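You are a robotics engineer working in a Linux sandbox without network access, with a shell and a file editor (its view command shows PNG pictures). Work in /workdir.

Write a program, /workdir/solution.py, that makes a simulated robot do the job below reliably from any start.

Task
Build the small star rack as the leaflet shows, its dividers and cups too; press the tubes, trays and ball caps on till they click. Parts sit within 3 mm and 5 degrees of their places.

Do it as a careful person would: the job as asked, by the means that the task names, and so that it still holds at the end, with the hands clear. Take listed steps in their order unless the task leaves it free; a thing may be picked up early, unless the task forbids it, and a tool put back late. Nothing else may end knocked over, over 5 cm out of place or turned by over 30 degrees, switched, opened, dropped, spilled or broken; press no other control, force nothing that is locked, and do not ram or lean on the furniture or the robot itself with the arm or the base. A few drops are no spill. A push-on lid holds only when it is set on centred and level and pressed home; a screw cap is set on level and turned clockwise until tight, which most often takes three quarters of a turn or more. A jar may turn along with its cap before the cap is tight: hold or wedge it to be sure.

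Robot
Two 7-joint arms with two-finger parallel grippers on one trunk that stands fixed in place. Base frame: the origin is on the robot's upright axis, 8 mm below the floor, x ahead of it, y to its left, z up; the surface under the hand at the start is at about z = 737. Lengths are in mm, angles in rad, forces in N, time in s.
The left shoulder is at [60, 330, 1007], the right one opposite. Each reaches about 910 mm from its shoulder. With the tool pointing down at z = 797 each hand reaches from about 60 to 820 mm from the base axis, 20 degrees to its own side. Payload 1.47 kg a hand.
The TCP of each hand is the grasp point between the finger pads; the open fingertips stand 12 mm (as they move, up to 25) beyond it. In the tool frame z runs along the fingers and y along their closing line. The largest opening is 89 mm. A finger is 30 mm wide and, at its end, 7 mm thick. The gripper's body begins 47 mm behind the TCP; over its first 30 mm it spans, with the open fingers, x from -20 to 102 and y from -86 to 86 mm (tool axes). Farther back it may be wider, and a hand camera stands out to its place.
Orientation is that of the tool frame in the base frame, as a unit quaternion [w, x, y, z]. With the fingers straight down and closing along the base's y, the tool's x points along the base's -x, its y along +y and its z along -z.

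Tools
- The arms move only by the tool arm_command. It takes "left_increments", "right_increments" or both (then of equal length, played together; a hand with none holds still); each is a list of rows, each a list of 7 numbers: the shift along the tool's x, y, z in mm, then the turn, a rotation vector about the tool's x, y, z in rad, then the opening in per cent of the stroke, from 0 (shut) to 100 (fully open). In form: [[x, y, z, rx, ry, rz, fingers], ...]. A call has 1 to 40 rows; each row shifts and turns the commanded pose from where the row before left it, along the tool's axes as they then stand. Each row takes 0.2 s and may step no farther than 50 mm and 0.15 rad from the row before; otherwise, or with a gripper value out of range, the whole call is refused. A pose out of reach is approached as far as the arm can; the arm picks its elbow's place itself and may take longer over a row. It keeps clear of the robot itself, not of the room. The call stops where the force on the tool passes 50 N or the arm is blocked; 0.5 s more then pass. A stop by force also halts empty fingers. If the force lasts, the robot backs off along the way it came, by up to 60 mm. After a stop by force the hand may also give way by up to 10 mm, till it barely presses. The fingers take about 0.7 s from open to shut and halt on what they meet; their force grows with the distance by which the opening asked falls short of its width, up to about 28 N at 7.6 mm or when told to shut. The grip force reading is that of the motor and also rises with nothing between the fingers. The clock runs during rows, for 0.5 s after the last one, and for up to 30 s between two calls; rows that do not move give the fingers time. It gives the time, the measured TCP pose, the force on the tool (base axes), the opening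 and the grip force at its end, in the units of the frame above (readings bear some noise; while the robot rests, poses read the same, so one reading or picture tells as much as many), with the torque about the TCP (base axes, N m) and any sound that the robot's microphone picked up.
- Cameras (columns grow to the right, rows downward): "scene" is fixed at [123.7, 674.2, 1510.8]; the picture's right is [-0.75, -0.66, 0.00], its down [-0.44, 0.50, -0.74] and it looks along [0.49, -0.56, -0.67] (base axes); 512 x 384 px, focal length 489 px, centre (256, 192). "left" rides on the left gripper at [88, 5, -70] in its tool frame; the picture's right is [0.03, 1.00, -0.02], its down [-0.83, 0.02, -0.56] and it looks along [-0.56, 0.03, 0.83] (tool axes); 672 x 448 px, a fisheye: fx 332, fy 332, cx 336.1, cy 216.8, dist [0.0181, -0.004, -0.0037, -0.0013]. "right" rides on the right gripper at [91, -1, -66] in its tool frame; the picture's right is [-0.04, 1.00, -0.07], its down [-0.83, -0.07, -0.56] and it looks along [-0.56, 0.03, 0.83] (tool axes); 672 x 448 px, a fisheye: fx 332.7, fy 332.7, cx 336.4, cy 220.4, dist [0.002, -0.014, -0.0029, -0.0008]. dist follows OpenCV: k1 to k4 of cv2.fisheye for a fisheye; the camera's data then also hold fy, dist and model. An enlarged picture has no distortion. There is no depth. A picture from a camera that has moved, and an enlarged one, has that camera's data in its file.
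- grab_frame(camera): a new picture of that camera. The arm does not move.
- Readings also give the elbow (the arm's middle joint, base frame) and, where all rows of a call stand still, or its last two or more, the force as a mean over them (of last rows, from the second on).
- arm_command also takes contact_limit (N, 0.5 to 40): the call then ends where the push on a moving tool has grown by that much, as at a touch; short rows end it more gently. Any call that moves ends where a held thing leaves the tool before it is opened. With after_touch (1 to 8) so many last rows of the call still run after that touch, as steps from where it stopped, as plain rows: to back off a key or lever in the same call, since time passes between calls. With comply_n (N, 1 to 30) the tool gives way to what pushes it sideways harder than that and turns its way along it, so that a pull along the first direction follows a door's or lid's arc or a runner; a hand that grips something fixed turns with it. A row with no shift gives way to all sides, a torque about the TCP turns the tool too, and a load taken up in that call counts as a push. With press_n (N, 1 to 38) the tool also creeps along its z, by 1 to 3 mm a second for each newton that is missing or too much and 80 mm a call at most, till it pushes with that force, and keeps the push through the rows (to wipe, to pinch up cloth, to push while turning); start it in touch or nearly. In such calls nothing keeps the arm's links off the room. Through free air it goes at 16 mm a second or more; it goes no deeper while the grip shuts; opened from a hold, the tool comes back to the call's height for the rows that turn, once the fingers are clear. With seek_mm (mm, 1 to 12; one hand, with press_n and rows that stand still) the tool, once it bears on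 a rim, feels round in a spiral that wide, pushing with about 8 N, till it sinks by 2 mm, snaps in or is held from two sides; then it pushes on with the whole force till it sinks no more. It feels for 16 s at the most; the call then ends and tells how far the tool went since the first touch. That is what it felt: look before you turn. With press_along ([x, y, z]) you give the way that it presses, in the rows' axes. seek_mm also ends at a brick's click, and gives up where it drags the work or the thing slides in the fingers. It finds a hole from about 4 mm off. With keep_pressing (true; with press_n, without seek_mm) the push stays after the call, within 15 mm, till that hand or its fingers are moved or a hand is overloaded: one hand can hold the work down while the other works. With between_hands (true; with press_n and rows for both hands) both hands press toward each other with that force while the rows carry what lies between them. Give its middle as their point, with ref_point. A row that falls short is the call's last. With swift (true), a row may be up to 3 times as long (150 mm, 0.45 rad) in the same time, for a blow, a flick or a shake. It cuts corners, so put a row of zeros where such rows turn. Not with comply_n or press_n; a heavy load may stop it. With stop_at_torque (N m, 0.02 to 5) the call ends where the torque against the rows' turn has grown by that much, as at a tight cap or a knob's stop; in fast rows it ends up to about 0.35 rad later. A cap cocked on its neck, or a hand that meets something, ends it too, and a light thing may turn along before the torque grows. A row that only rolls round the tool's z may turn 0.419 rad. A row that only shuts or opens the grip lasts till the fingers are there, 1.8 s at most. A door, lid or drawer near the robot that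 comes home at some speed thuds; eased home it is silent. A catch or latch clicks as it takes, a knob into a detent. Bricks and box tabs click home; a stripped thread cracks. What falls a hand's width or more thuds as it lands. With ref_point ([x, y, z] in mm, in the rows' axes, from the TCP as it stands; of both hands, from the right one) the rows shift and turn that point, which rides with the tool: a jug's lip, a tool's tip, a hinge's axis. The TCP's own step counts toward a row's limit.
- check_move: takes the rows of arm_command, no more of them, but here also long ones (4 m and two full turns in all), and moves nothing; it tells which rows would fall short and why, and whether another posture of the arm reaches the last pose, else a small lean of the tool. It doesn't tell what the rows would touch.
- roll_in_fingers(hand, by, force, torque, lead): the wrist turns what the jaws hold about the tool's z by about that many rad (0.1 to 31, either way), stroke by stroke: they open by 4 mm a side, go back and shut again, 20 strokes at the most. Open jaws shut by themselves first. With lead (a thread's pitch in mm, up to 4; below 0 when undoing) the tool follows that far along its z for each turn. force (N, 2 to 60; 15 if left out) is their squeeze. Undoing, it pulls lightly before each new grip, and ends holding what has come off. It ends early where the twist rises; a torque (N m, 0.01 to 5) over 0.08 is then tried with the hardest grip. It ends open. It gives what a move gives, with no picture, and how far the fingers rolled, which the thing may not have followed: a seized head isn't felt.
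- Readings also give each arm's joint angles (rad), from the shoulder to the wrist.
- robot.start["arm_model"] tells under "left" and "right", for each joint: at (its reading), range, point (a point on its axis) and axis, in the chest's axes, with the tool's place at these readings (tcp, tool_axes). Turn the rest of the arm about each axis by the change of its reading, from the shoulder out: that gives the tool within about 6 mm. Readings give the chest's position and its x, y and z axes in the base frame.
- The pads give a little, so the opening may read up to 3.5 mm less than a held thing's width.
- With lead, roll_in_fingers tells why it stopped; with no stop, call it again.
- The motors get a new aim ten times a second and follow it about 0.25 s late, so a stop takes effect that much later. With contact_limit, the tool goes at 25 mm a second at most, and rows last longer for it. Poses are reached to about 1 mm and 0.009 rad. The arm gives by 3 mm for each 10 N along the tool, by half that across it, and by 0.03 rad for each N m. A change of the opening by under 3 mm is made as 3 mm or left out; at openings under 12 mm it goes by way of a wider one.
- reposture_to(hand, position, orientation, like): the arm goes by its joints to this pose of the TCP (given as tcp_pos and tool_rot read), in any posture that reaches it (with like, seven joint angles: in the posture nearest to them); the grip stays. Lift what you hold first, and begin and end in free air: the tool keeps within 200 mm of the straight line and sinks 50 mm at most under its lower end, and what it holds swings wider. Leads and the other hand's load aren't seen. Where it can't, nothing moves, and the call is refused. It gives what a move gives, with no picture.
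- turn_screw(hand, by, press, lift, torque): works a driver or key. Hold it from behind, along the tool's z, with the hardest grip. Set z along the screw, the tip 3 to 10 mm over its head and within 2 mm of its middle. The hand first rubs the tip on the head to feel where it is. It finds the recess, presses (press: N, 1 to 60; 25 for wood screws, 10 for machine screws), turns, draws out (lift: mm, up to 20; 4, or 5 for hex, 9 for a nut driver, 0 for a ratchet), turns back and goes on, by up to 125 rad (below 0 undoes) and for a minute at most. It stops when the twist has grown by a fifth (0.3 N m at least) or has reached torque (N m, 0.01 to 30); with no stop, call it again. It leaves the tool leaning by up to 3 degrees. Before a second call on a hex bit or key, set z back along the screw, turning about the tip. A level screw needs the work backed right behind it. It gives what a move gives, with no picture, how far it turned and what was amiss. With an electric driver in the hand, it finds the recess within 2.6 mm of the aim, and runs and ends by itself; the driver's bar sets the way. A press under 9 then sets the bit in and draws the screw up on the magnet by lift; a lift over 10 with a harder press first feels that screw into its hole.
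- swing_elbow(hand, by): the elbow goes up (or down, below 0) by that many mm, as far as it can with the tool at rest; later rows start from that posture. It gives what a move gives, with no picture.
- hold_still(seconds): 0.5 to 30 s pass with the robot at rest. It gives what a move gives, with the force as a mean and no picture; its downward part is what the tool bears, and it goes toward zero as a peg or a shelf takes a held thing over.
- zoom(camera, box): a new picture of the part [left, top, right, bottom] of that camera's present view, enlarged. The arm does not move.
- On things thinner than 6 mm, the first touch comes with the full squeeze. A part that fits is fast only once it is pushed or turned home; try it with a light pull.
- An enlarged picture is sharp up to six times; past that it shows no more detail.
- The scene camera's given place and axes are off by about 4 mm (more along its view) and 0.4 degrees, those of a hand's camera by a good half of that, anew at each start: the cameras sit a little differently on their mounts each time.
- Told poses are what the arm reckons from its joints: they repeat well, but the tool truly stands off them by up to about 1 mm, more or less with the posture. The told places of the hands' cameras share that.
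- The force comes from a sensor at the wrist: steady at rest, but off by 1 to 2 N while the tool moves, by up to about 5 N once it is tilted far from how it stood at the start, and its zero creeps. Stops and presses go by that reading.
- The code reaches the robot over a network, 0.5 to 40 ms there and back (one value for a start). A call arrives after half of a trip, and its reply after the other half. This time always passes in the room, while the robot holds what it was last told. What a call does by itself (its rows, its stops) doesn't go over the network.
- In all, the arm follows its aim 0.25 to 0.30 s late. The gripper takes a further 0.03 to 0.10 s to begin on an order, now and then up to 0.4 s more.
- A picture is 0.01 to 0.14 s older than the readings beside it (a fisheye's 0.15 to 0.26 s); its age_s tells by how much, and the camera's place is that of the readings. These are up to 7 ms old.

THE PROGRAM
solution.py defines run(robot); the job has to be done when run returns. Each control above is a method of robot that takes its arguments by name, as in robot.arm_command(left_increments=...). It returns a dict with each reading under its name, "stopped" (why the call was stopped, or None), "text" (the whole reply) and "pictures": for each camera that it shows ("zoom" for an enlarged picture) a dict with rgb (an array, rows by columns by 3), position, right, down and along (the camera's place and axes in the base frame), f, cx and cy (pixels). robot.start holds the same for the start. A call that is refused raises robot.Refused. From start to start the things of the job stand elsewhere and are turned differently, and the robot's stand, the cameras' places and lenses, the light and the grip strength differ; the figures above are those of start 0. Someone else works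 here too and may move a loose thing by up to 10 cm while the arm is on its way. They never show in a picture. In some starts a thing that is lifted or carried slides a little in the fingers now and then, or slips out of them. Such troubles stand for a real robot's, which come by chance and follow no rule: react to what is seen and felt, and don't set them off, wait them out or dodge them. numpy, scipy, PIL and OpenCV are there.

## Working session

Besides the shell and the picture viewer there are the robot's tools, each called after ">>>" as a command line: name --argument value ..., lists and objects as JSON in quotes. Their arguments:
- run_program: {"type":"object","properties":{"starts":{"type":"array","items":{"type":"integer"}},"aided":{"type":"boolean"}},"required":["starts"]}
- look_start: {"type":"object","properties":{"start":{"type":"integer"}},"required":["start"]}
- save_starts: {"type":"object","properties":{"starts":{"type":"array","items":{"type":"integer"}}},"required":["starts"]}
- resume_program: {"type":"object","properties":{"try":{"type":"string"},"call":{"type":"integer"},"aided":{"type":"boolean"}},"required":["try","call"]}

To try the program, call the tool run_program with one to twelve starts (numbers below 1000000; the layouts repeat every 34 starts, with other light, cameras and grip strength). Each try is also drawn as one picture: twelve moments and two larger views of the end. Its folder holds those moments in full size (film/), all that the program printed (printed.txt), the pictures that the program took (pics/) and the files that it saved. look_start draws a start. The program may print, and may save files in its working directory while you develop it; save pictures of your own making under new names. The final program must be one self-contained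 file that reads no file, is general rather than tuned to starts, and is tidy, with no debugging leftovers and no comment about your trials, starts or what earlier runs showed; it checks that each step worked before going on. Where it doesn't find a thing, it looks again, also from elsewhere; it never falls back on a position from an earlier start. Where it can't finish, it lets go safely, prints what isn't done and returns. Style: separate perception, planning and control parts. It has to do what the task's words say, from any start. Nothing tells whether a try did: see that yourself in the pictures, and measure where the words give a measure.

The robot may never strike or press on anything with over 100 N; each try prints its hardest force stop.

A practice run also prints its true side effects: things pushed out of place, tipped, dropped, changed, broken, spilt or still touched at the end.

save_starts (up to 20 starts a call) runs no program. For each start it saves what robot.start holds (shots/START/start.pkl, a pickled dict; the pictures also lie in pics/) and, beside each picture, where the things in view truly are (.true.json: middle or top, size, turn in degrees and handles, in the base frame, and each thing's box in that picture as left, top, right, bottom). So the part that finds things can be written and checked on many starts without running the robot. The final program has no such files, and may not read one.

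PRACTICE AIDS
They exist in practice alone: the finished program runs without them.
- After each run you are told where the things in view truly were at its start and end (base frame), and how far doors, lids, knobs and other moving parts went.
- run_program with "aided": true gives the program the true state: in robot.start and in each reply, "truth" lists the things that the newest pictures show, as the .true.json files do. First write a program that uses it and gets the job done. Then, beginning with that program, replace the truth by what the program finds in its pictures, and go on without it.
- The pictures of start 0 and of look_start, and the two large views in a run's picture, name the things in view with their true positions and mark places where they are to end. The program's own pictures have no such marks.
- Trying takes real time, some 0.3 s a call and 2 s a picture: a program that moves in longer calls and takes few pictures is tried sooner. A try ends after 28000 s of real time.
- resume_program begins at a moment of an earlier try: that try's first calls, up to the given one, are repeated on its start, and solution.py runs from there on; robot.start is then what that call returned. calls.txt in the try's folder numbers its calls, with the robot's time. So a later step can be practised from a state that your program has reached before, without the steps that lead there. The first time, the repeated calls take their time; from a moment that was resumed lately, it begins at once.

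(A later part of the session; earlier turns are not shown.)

```bash
cd /workdir && ls && wc -l src/*
```

```text
__pycache__
dev
lg
lr
mk
mkres
mock
mont.py
pics
runs
shots
solution.py
src
st
start0
sup
tmp
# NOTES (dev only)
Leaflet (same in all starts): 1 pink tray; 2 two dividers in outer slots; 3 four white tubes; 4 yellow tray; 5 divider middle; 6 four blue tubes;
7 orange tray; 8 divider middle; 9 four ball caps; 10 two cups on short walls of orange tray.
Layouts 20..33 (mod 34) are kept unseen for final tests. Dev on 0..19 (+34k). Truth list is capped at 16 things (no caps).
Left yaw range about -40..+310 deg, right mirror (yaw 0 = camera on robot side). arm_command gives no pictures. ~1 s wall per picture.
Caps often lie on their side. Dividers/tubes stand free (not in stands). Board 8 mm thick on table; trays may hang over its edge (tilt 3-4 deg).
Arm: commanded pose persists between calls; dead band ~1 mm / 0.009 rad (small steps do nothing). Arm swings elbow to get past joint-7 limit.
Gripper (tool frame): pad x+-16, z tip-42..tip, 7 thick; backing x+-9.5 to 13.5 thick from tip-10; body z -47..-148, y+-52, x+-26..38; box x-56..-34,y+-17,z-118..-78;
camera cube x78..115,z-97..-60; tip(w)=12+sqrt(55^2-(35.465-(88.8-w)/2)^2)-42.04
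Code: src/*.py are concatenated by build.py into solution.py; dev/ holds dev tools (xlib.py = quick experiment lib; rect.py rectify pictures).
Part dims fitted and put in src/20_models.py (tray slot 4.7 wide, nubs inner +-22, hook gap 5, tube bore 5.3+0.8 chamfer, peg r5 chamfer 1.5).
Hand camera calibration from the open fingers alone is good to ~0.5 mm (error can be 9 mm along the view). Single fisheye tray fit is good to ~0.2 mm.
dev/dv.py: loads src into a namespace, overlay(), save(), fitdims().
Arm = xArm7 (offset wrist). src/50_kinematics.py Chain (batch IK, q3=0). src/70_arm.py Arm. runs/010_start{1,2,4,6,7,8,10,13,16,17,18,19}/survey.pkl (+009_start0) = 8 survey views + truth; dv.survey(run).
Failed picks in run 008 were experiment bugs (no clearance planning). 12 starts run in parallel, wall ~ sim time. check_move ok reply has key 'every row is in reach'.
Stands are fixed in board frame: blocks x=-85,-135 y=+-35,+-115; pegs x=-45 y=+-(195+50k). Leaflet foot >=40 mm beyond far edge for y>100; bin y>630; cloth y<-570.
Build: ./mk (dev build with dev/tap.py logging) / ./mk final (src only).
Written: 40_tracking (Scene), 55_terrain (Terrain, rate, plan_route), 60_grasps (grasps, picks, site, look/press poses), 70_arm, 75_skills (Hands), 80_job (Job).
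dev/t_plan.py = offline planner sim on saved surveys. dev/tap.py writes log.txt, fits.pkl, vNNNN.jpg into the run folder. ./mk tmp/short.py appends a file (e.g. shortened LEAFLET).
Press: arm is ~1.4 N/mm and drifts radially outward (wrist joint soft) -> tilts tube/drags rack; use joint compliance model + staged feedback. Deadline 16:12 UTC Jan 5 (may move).
dev/ed.py: sub(filenum,a,b), put(filenum,defname,newtext). ./mkres RUN START CALL [extra.py] builds a resume program from saved job state (call numbers of '== STEP' lines).
   245 src/10_geometry.py
   205 src/20_models.py
   240 src/30_fitting.py
   224 src/35_finding.py
   126 src/38_tumbled.py
   194 src/40_tracking.py
   106 src/50_kinematics.py
   187 src/55_terrain.py
   451 src/60_grasps.py
   168 src/70_arm.py
   393 src/75_skills.py
   191 src/80_job.py
  2730 total
```

```bash
cd /workdir && cat tmp/x.py && cat mkres && cat mk && cat mock && cat lr
```

```text
def _build(job):
    h = job.hands; h.survey()
    flat = [p for p in job.scene.loose if p.kind == 'divider']
    _log([(p.middle, tilt_of(p.at)) for p in flat], job.scene.missing())
    def fetch(part, goal, old=job.fetch):
        if tilt_of(part.at) > 1 and not _T.get('dragged'):
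            h.examine(h.view_of(part.middle, 210), part); _T['dragged'] = 1; _log('drag', h.drag(part))
        return old(part, goal)
    job.fetch = fetch
    def cand(step, old=job.candidates):
        c = old(step); return [p for p in c if tilt_of(p.at) > 1] or c
    job.candidates = cand
    job.persist(lambda: job.add_part(LEAFLET[1]), lambda: job.done(LEAFLET[1]))
Job.build = _build
#!/bin/bash
# mkres RUN START CALL : build a program that resumes from the job state saved at that call
cd /workdir
python - $1 $2 $3 <<'PY'
import sys,pickle,base64
r=pickle.load(open('/workdir/runs/%03d_start%s/fits.pkl'%(int(sys.argv[1]),sys.argv[2]),'rb'))['states']
if int(sys.argv[3]) not in r: print('states at',list(r)); sys.exit(1)
open('tmp/res.py','w').write('''
import base64
_S = pickle.loads(base64.b64decode(%r))
def _arm_init(s, robot, side):
    mount, told, aim, asked, busy, lens = _S['arms'][side == 'right']
    s.robot, s.side, s.chain, s.load, s.busy, s.clicks = robot, side, Chain(_S['model'], side), None, busy, 0; s.failures = []
    s.read(robot.hold_still(seconds=0.5)); s.aim, s.asked, s.mount, s.told_mount = aim, asked, mount, told
    s.lens = View.__new__(View); s.lens.__dict__.update(lens)
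Arm.__init__ = _arm_init
def _survey(s):
    s.scene.board = _S['board']
    for c, k, at, seat, home in _S['parts']:
        p = Part(c, k, at); p.seat, p.home = seat, home; s.scene.parts.append(p)
Hands.survey = _survey
''' % base64.b64encode(pickle.dumps(r[int(sys.argv[3])])))
PY
[ $? = 0 ] && cat $4 </dev/null >> tmp/res.py && ./mk tmp/res.py
#!/bin/bash
cd /workdir
if [ "$1" = final ]; then cat src/*.py | sed -e :a -e '/^\n*$/{$d;N;ba' -e '}' > solution.py; else cat src/*.py dev/tap.py $1 > solution.py; fi
python -m py_compile solution.py
#!/bin/bash
# mock [opts] : all saved layouts on two cores
cd /workdir; export OMP_NUM_THREADS=1 OPENBLAS_NUM_THREADS=1
python dev/mock.py "$@" 16:0 16:1 17:3 17:5 17:7 17:11 17:13 & python dev/mock.py "$@" 16:2 16:4 17:6 17:8 17:10 17:12 17:14 17:15; wait
#!/bin/bash
# log of the last run
d=$(ls -d /workdir/runs/* | tail -1); echo $d; cat $d/log.txt | grep -v "^ *File\|~~\|^    [a-z]\|hold_still\|SEARCH" | sed -E 's/ +/ /g; s/\[ /[/g; s/ \]/]/g; s/-0\. /0 /g; s/([0-9])\. /\1 /g' | cut -c1-${W:-150}
```

```bash
cd /workdir && cat src/10_geometry.py src/20_models.py
```

```text
import functools
import itertools
import math

import cv2
import numpy as np
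from scipy import ndimage
from scipy.optimize import linear_sum_assignment
from scipy.spatial.transform import Rotation

# ======================================================================================
# GEOMETRY: poses are 4x4 matrices, lengths are in mm, angles in rad
# ======================================================================================

X, Y, Z = np.eye(3)
DEG = math.pi / 180


def pose(place=(0, 0, 0), axes=None):
    result = np.eye(4)
    result[:3, 3] = place
    if axes is not None:
        result[:3, :3] = axes
    return result


def turn(vector):
    """Rotation matrix of a rotation vector."""
    return cv2.Rodrigues(np.array(vector, float))[0]


def turn_of(axes):
    """Rotation vector of a rotation matrix."""
    return Rotation.from_matrix(axes[:3, :3]).as_rotvec()


def level_pose(x, y, z, yaw=0.0):
    return pose((x, y, z), turn(Z * yaw))


def spins(count):
    """So many even turns about z."""
    return np.array([level_pose(0, 0, 0, 2 * math.pi * k / count) for k in range(count)])


def inverse(t):
    return pose(-t[:3, :3].T @ t[:3, 3], t[:3, :3].T)


def apply(t, points):
    return np.asarray(points, float) @ t[:3, :3].T + t[:3, 3]


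def apply_each(poses, points):
    """The points as each of many poses places them: poses by points by 3."""
    return points @ poses[:, :3, :3].transpose(0, 2, 1) + poses[:, None, :3, 3]


def shifted(t, shift):
    result = np.array(t)
    result[..., :3, 3] += shift
    return result


def length(vectors):
    return np.sqrt(np.sum(np.square(vectors), axis=-1))


def unit(vectors):
    vectors = np.asarray(vectors, float)
    return vectors / np.maximum(length(vectors), 1e-9)[..., None]


def angle_between(a, b):
    return math.atan2(length(np.cross(a, b)), float(np.dot(a, b)))


def swing(a, b):
    """The smallest rotation that takes direction a to direction b."""
    axis = np.cross(a, b)
    if length(axis) < 1e-9:
        axis = np.cross(a, X if abs(a[0]) < 0.9 else Y)
    return turn(unit(axis) * angle_between(a, b))


def yaw_of(t):
    return math.atan2(t[1, 0], t[0, 0])


def tilt_of(t):
    return angle_between(t[:3, 2], Z)


def wrap(angle, period=2 * math.pi):
    return (angle + period / 2) % period - period / 2


def between(a, b, share):
    """The pose that lies a share of the way from a to b."""
    return pose(a[:3, 3] + share * (b[:3, 3] - a[:3, 3]), a[:3, :3] @ turn(share * turn_of(a[:3, :3].T @ b[:3, :3])))


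def gap_between(a, b):
    """Distance and angle between two poses."""
    return float(length(a[:3, 3] - b[:3, 3])), float(length(turn_of(a[:3, :3].T @ b[:3, :3])))


def grid(*ranges):
    return np.stack(np.meshgrid(*ranges, indexing="ij"), -1).reshape(-1, len(ranges))


def steps(reach, step):
    """Evenly spaced values from -reach to reach, with 0 among them."""
    count = math.ceil(reach / step - 1e-9)
    return np.linspace(-reach, reach, 2 * count + 1)


class Shape:
    """Solids (boxes, rods and balls) for hiding and clearance, and edges for fitting to pictures."""

    def __init__(self):
        self.frames = np.zeros((0, 4, 4))
        self.halves = np.zeros((0, 3))
        self.rounds = np.zeros((0, 3), bool)
        self.points = np.zeros((0, 3))
        self.tangents = np.zeros((0, 3))
        self.flanks = []
        self.domes = []

    def solid(self, centre, half, round_axes=(0, 0, 0), axes=None):
        self.frames = np.concatenate([self.frames, [pose(centre, axes)]])
        self.halves = np.vstack([self.halves, half])
        self.rounds = np.vstack([self.rounds, np.array(round_axes, bool)])
        return self

    def box(self, xs, ys, zs):
        spans = np.array([xs, ys, zs], float)
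        return self.solid(spans.mean(1), np.abs(spans[:, 1] - spans[:, 0]) / 2)

    def rod(self, x, y, zs, radius, outlined=True):
        if outlined:
            self.flanks.append((np.array([x, y, zs[0]], float), np.array([x, y, zs[1]], float), radius))
        return self.solid((x, y, np.mean(zs)), (radius, radius, abs(zs[1] - zs[0]) / 2), (1, 1, 0))

    def ball(self, centre, radius):
        self.domes.append((np.array(centre, float), radius))
        return self.solid(centre, [radius] * 3, (1, 1, 1))

    def edge(self, corners, closed=False, spacing=1.0):
        corners = np.array(corners, float)
        ends = np.roll(corners, -1, 0) if closed else corners[1:]
        for a, b in zip(corners, ends):
            count = max(1, round(length(b - a) / spacing))
            shares = (np.arange(count) + 0.5) / count
            self.points = np.vstack([self.points, a + shares[:, None] * (b - a)])
            self.tangents = np.vstack([self.tangents, np.tile(unit(b - a), (count, 1))])
        return self

    def ring(self, x, y, z, radius, count=40):
        angles = np.arange(count) * 2 * math.pi / count
        outward = np.outer(np.cos(angles), X) + np.outer(np.sin(angles), Y)
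        self.points = np.vstack([self.points, (x, y, z) + radius * outward])
        self.tangents = np.vstack([self.tangents, np.cross(Z, outward)])
        return self

    def add_solids(self, other, at):
        self.frames = np.concatenate([self.frames, at @ other.frames])
        self.halves = np.vstack([self.halves, other.halves])
        self.rounds = np.vstack([self.rounds, other.rounds])
        return self

    def add(self, other, at):
        self.add_solids(other, at)
        self.points = np.vstack([self.points, apply(at, other.points)])
        self.tangents = np.vstack([self.tangents, other.tangents @ at[:3, :3].T])
        self.flanks += [(apply(at, a), apply(at, b), radius) for a, b, radius in other.flanks]
        self.domes += [(apply(at, centre), radius) for centre, radius in other.domes]
        return self

    def distance(self, points):
        """Signed distance of each point from the nearest solid."""
        local = (points[None] - self.frames[:, None, :3, 3]) @ self.frames[:, :3, :3]
        rounds = self.rounds[:, None]
        radial = length(local * rounds)[..., None] - self.halves[:, None, :1]
        excess = np.where(rounds, np.where(X > 0, radial, -np.inf), np.abs(local) - self.halves[:, None])
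        return (length(np.maximum(excess, 0)) + np.minimum(excess.max(-1), 0)).min(0)

    def hides(self, points, eye, grow=-0.12):
        """Whether a solid, grown by that much, lies between each point and the eye."""
        hidden = np.zeros(len(points), bool)
        if not len(self.frames) or not len(points):
            return hidden
        centres = self.frames[:, :3, 3] - eye
        radii = length(self.halves + max(grow, 0))
        along = centres @ unit(points - eye).T
        passes = (along > -radii[:, None]) & (along ** 2 > (np.sum(centres ** 2, 1) - radii ** 2)[:, None])
        solids, rays = np.nonzero(passes)
        frames, rounds = self.frames[solids], self.rounds[solids]
        start = np.einsum("ni,nij->nj", points[rays] - frames[:, :3, 3], frames[:, :3, :3])
        way = np.einsum("ni,nij->nj", eye - points[rays], frames[:, :3, :3])
        way[np.abs(way) < 1e-9] = 1e-9
        halves = np.maximum(self.halves[solids] + grow, 0.01)
        near, far = (-halves - start) / way, (halves - start) / way
        enter, leave = np.minimum(near, far).max(-1), np.maximum(near, far).min(-1)
        start, way = start * rounds, way * rounds
        a, b = (way * way).sum(-1) + 1e-12, (start * way).sum(-1)
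        square = b * b - a * ((start * start).sum(-1) - halves[:, 0] ** 2)
        root = np.sqrt(np.maximum(square, 0))
        enter, leave = np.maximum(enter, (-b - root) / a), np.minimum(leave, (-b + root) / a)
        hidden[rays[(square > 0) & (np.maximum(enter, 0) < np.minimum(leave, 1))]] = True
        return hidden

    def outline(self, eye):
        """Points and tangents of all edges, with the contours of round solids as seen from the eye."""
        points, tangents = [self.points], [self.tangents]
        for a, b, radius in self.flanks:
            axis = unit(b - a)
            across = eye - a - axis * np.dot(eye - a, axis)
            ratio = radius / max(length(across), 1e-9)
            if ratio < 0.9:
                count = max(2, round(length(b - a)))
                line = a + np.outer((np.arange(count) + 0.5) / count, b - a) + radius * ratio * unit(across)
                side = radius * math.sqrt(1 - ratio ** 2) * np.cross(axis, unit(across))
                points += [line + side, line - side]
                tangents.append(np.tile(axis, (2 * count, 1)))
        for centre, radius in self.domes:
            ratio = min(radius / length(eye - centre), 0.9)
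            rim = Shape().ring(0, 0, radius * ratio, radius * math.sqrt(1 - ratio ** 2), 64)
            axes = swing(Z, unit(eye - centre))
            points.append(centre + rim.points @ axes.T)
            tangents.append(rim.tangents @ axes.T)
        return np.vstack(points), np.vstack(tangents)

    def skin(self, spacing):
        """Points spread over the surface of every solid."""
        points = []
        for frame, half, rounds in zip(self.frames, self.halves, self.rounds):
            local = grid(*[np.linspace(-1, 1, max(2 + r, math.ceil(2 * h / spacing) + 1)) for h, r in zip(half, rounds)])
            local = local[np.abs(local).max(1) > 0.999]
            if rounds.any():
                local[:, rounds] = unit(local[:, rounds]) * np.abs(local[:, rounds]).max(1)[:, None]
            points.append(apply(frame, local * half))
        return np.vstack(points)


# ======================================================================================
# MODELS: the kit and the hand. A part's origin is the middle of its foot, its z points up.
# ======================================================================================

POSTS = np.array([(88.0, 60.0), (-88.0, 60.0), (-88.0, -60.0), (88.0, -60.0)])
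PEG, FLOOR_TOP, RIM, TRAY_HEIGHT = 12.0, 16.0, 48.0, 60.0
SLOT_PITCH, RIB_TOP = 40.0, 44.0
TUBE_LENGTH, TUBE_RADIUS = 70.0, 8.0
TIER = RIM + TUBE_LENGTH - PEG
BALL_HEIGHT, BALL_RADIUS, SLEEVE_RADIUS = 17.5, 10.5, 8.35
BALL = Z * BALL_HEIGHT
DIVIDER_HEIGHT = 43.0
CUP_HEIGHT, HOOK_GAP_X, HOOK_UNDERSIDE, HOOK_LIP = 46.0, -21.5, 43.0, 31.0
BOARD_HALF, BOARD_THICKNESS, BOARD_GUESS = np.array((175.0, 400.0)), 8.0, 737.0
STROKE = 88.8


def star(centre, across, up, outer, inner):
    return [centre + (inner if k % 2 else outer) * (math.sin(k * math.pi / 5) * across + math.cos(k * math.pi / 5) * up)
            for k in range(10)]


def rounded_rectangle(a, b, radius, centre=(0, 0, 0), first=X, second=Y):
    """Corners of a rounded rectangle with half sides a and b, starting on the side of +first."""
    corners = []
    for k, (u, v) in enumerate(((1, 1), (-1, 1), (-1, -1), (1, -1))):
        for angle in np.linspace(k, k + 1, 4) * math.pi / 2:
            corners.append(centre + (u * (a - radius) + radius * math.cos(angle)) * first
                           + (v * (b - radius) + radius * math.sin(angle)) * second)
    return corners


def tray_shape():
    shape = Shape().box((-88, 88), (-60, 60), (PEG, FLOOR_TOP))
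    for x, y in POSTS:
        shape.rod(x, y, (PEG, RIM), 8).rod(x, y, (RIM, 58.5), 5).rod(x, y, (1.5, PEG), 5).rod(x, y, (0, TRAY_HEIGHT), 3.5, False)
        for z, radius in ((1.5, 5), (PEG, 8), (RIM, 8), (58.5, 5), (TRAY_HEIGHT, 3.5)):
            shape.ring(x, y, z, radius)
    for side in (-1, 1):
        shape.box((-88, 88), (side * 58.5, side * 61.5), (PEG, RIM)).box((side * 86.5, side * 89.5), (-60, 60), (PEG, RIM))
        for out, z in ((-1.5, FLOOR_TOP), (-1.5, RIM), (1.5, RIM), (1.5, PEG)):
            shape.edge([(-80, side * (60 + out), z), (80, side * (60 + out), z)])
            shape.edge([(side * (88 + out), -52, z), (side * (88 + out), 52, z)])
        for out in (-1.5, 1.5):
            for x in (-60, -20, 20, 60):
                shape.edge(star(np.array((x, side * (60 + out), 32)), X, Z, 7.7, 3.3), True, 2.5)
            for y in (-33, 0, 33):
                shape.edge(star(np.array((side * (88 + out), y, 32)), Y, Z, 7.7, 3.3), True, 2.5)
        for x in (-SLOT_PITCH, 0, SLOT_PITCH):
            shape.box((x - 4.9, x + 4.9), (side * 53.5, side * 58.5), (FLOOR_TOP, RIB_TOP))
        for y in (-24.5, 24.5):
            shape.box((side * 86.5, side * 89.5), (y - 2.5, y + 2.5), (RIM, RIM + 4))
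    for row in range(6):
        for column in range(7 - row % 2):
            centre = np.array((20 * (column - 3 + row % 2 / 2), 17.5 * (row - 2.5), FLOOR_TOP))
            shape.edge(star(centre, X, Y, 5.2, 2.0), True, 1.8)
    return shape


def tube_shape():
    shape = Shape().rod(0, 0, (0, TUBE_LENGTH), TUBE_RADIUS)
    for z in (0, TUBE_LENGTH):
        shape.ring(0, 0, z, TUBE_RADIUS, 50).ring(0, 0, z, 6.1, 24).ring(0, 0, z + (0.1 if z == 0 else -0.1), 5.5, 16)
    return shape


def cap_shape():
    shape = Shape().rod(0, 0, (0, 12), SLEEVE_RADIUS).ball((0, 0, BALL_HEIGHT), BALL_RADIUS)
    return shape.ring(0, 0, 0, SLEEVE_RADIUS, 50).ring(0, 0, 0, 6.1, 24)


def divider_shape():
    half = [(56.5, 0), (57.9, 2), (57.9, 30), (20, 30), (15, DIVIDER_HEIGHT)]
    contour = half + [(-y, z) for y, z in half[::-1]]
    shape = Shape().box((-1.55, 1.55), (-57.9, 57.9), (0, 30)).box((-1.55, 1.55), (-15, 15), (30, DIVIDER_HEIGHT))
    shape.box((-1.55, 1.55), (-17.5, 17.5), (30, 36.5))
    for x in (-1.55, 1.55):
        shape.edge([(x, y, z) for y, z in contour], True)
    for y, z in contour:
        shape.edge([(-1.55, y, z), (1.55, y, z)])
    return shape


def cup_shape():
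    """The hook is on the side of -x."""
    shape = Shape().box((-17.2, 17.2), (-26.3, 26.3), (0, 2))
    shape.edge(rounded_rectangle(19, 28, 5, Z * 45.3), True).edge(rounded_rectangle(17.2, 26.3, 3.5, Z * 45.5), True)
    shape.edge(rounded_rectangle(19, 28, 5, Z * 1.2), True)
    for side in (-1, 1):
        shape.box((side * 17.2, side * 19), (-24, 24), (0, 45.5)).box((-15, 15), (side * 26.3, side * 28), (0, 45.5))
        shape.edge([(-24, side * 20, HOOK_LIP), (-24, side * 20, HOOK_UNDERSIDE), (-19.5, side * 20, HOOK_UNDERSIDE)])
        for end in (-1, 1):
            shape.solid((side * 16.8, end * 25.8, 22.75), (0.9, 2.6, 22.75), axes=turn(Z * side * end * math.pi / 4))
    shape.box((-26.6, -19), (-20, 20), (HOOK_UNDERSIDE, 45.5)).box((-26, -24), (-20, 20), (HOOK_LIP, HOOK_UNDERSIDE))
    shape.edge([(-20, -20, 45.5), (-26.6, -20, 45.5), (-26.6, 20, 45.5), (-20, 20, 45.5)])
    return shape.edge([(-26, -20, 43), (-26, -20, HOOK_LIP), (-26, 20, HOOK_LIP), (-26, 20, 43)])


def board_shape():
    """The board that the kit lies on; its origin is the middle of its top."""
    a, b = BOARD_HALF
    shape = Shape().box((-a, a), (-b, b), (-BOARD_THICKNESS, 0))
    return shape.edge([(a, b, 0), (-a, b, 0), (-a, -b, 0), (a, -b, 0)], True, 5.0)


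def stands_shape():
    """The small blocks and pegs that are fixed to the board."""
    shape = Shape()
    for x, y in itertools.product((-85, -135), (-115, -35, 35, 115)):
        shape.box((x - 10, x + 10), (y - 7, y + 7), (0, 13))
    for side, y in itertools.product((-1, 1), (195, 245, 295, 345)):
        shape.rod(-45, side * y, (0, 13), 6, False)
    return shape


SHAPES = {"tray": tray_shape(), "tube": tube_shape(), "cap": cap_shape(), "divider": divider_shape(), "cup": cup_shape()}
BOARD, STANDS = board_shape(), stands_shape()
SKINS = {kind: shape.skin(1.0) for kind, shape in SHAPES.items()}
HULLS = {kind: shape.skin(9.0) for kind, shape in SHAPES.items()}
ROUND = ("tube", "cap")
# The moves that bring each kind onto itself.
SYMMETRIES = {"tray": spins(2), "divider": spins(2), "cup": spins(1), "cap": spins(24),
              "tube": np.concatenate([spins(24), pose(Z * TUBE_LENGTH, turn(Y * math.pi)) @ spins(24)])}


def nearest_like(kind, goal, at):
    """Of the poses in which a part looks as it does at a goal, the one nearest to a given pose."""
    goal = max(goal @ SYMMETRIES[kind], key=lambda other: np.sum(other[:3, :3] * at[:3, :3]))
    return pose(goal[:3, 3], swing(at[:3, 2], goal[:3, 2]) @ at[:3, :3]) if kind in ROUND else goal


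def offset_between(kind, a, b):
    """How far the most displaced point of a part is apart in two poses."""
    return length(apply(nearest_like(kind, a, b), HULLS[kind]) - apply(b, HULLS[kind])).max()


class Step:
    """A step of the leaflet: parts of one colour and kind, and their seats in the frame of the base tray."""

    def __init__(self, colour, kind, tier, seats):
        self.colour, self.kind, self.tier = colour, kind, tier
        self.seats = [shifted(seat, Z * tier * TIER) for seat in seats]

    def takes(self, part):
        return (part.colour, part.kind) == (self.colour, self.kind)


ON_POSTS = [pose((x, y, RIM)) for x, y in POSTS]
IN_OUTER_SLOTS = [pose((x, 0, FLOOR_TOP)) for x in (-SLOT_PITCH, SLOT_PITCH)]
IN_MIDDLE_SLOT = [pose(Z * FLOOR_TOP)]
ON_SHORT_WALLS = [level_pose(0, 0, 0, yaw) @ pose((POSTS[0, 0] - HOOK_GAP_X, 0, RIM - HOOK_UNDERSIDE)) for yaw in (0, math.pi)]
LEAFLET = [
    Step("pink", "tray", 0, [pose()]),
    Step("purple", "divider", 0, IN_OUTER_SLOTS),
    Step("white", "tube", 0, ON_POSTS),
    Step("yellow", "tray", 1, [pose()]),
    Step("purple", "divider", 1, IN_MIDDLE_SLOT),
    Step("blue", "tube", 1, ON_POSTS),
    Step("orange", "tray", 2, [pose()]),
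    Step("purple", "divider", 2, IN_MIDDLE_SLOT),
    Step("white", "cap", 2, ON_POSTS),
    Step("purple", "cup", 2, ON_SHORT_WALLS),
]
# What the kit holds, with the parts that are easiest to tell apart first.
KIT = {("pink", "tray"): 1, ("yellow", "tray"): 1, ("orange", "tray"): 1, ("purple", "cup"): 2,
       ("blue", "tube"): 4, ("white", "tube"): 4, ("purple", "divider"): 4, ("white", "cap"): 4}


def fingertip(opening):
    """How far the fingertips stand beyond the TCP at an opening; they swing on 55 mm links."""
    return math.sqrt(55 ** 2 - (35.47 - (STROKE - opening) / 2) ** 2) - 30.04


def finger_shape(opening):
    """Both finger plates with their pads, in the tool frame."""
    shape, tip = Shape(), fingertip(opening)
    for side in (-1, 1):
        face, inner, outer = (side * (opening / 2 + depth) for depth in (0.0, 2.0, 7.0))
        shape.edge(rounded_rectangle(14.55, 20.4, 2.9, np.array((0, face, tip - 21.8)), X, Z), True)
        shape.box((-14.5, 14.5), (face, inner), (tip - 39.3, tip - 4.3)).box((-11.6, 11.6), (face, inner), (tip - 42.2, tip - 1.4))
        for y in (inner, outer):
            nose = rounded_rectangle(15.9, 21, 4, np.array((0, y, tip - 21)), X, Z)[:8]
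            shape.edge([(15.9, y, tip - 40)] + nose + [(-15.9, y, tip - 40)])
        shape.box((-15.9, 15.9), (inner, outer), (tip - 42, tip - 4)).box((-11.9, 11.9), (inner, outer), (tip - 4, tip))
        shape.box((-9.5, 9.5), (outer, side * (opening / 2 + 13.5)), (tip - 44, tip - 10))
        shape.flanks.append((np.array((11.9, inner, tip - 4)), np.array((11.9, outer, tip - 4)), 4.0))
    return shape


def hand_shape(opening, mount):
    """The whole hand as solids in the tool frame; mount is the pose of its camera there."""
    shape, tip = finger_shape(opening), fingertip(opening)
    elbow = np.array((44 + 0.42 * opening, -43 - 0.25 * opening))
    for side in (-1, 1):
        knuckle = np.array((opening / 2 + 11, tip - 44))
        span = elbow - knuckle
        centre = (knuckle + elbow) / 2
        shape.solid((0, side * centre[0], centre[1]), (14, length(span) / 2 + 9, 10),
                    axes=turn(X * side * math.atan2(span[1], span[0])))
    shape.box((-27, 27), (-52, 52), (-80, -47)).box((-35, 35), (-52, 52), (-148, -80)).box((-57, -34), (-18, 18), (-119, -77))
    shape.rod(0, 0, (-185, -148), 42, False).box((-12, 12), (-54, 54), (-175, -152))
    shape.solid(apply(mount, (0, 0, -14)), (13, 13, 12), axes=mount[:3, :3])
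    return shape.solid((60, mount[1, 3], -103), (34, 6, 6), axes=turn(Y * -32 * DEG))
```

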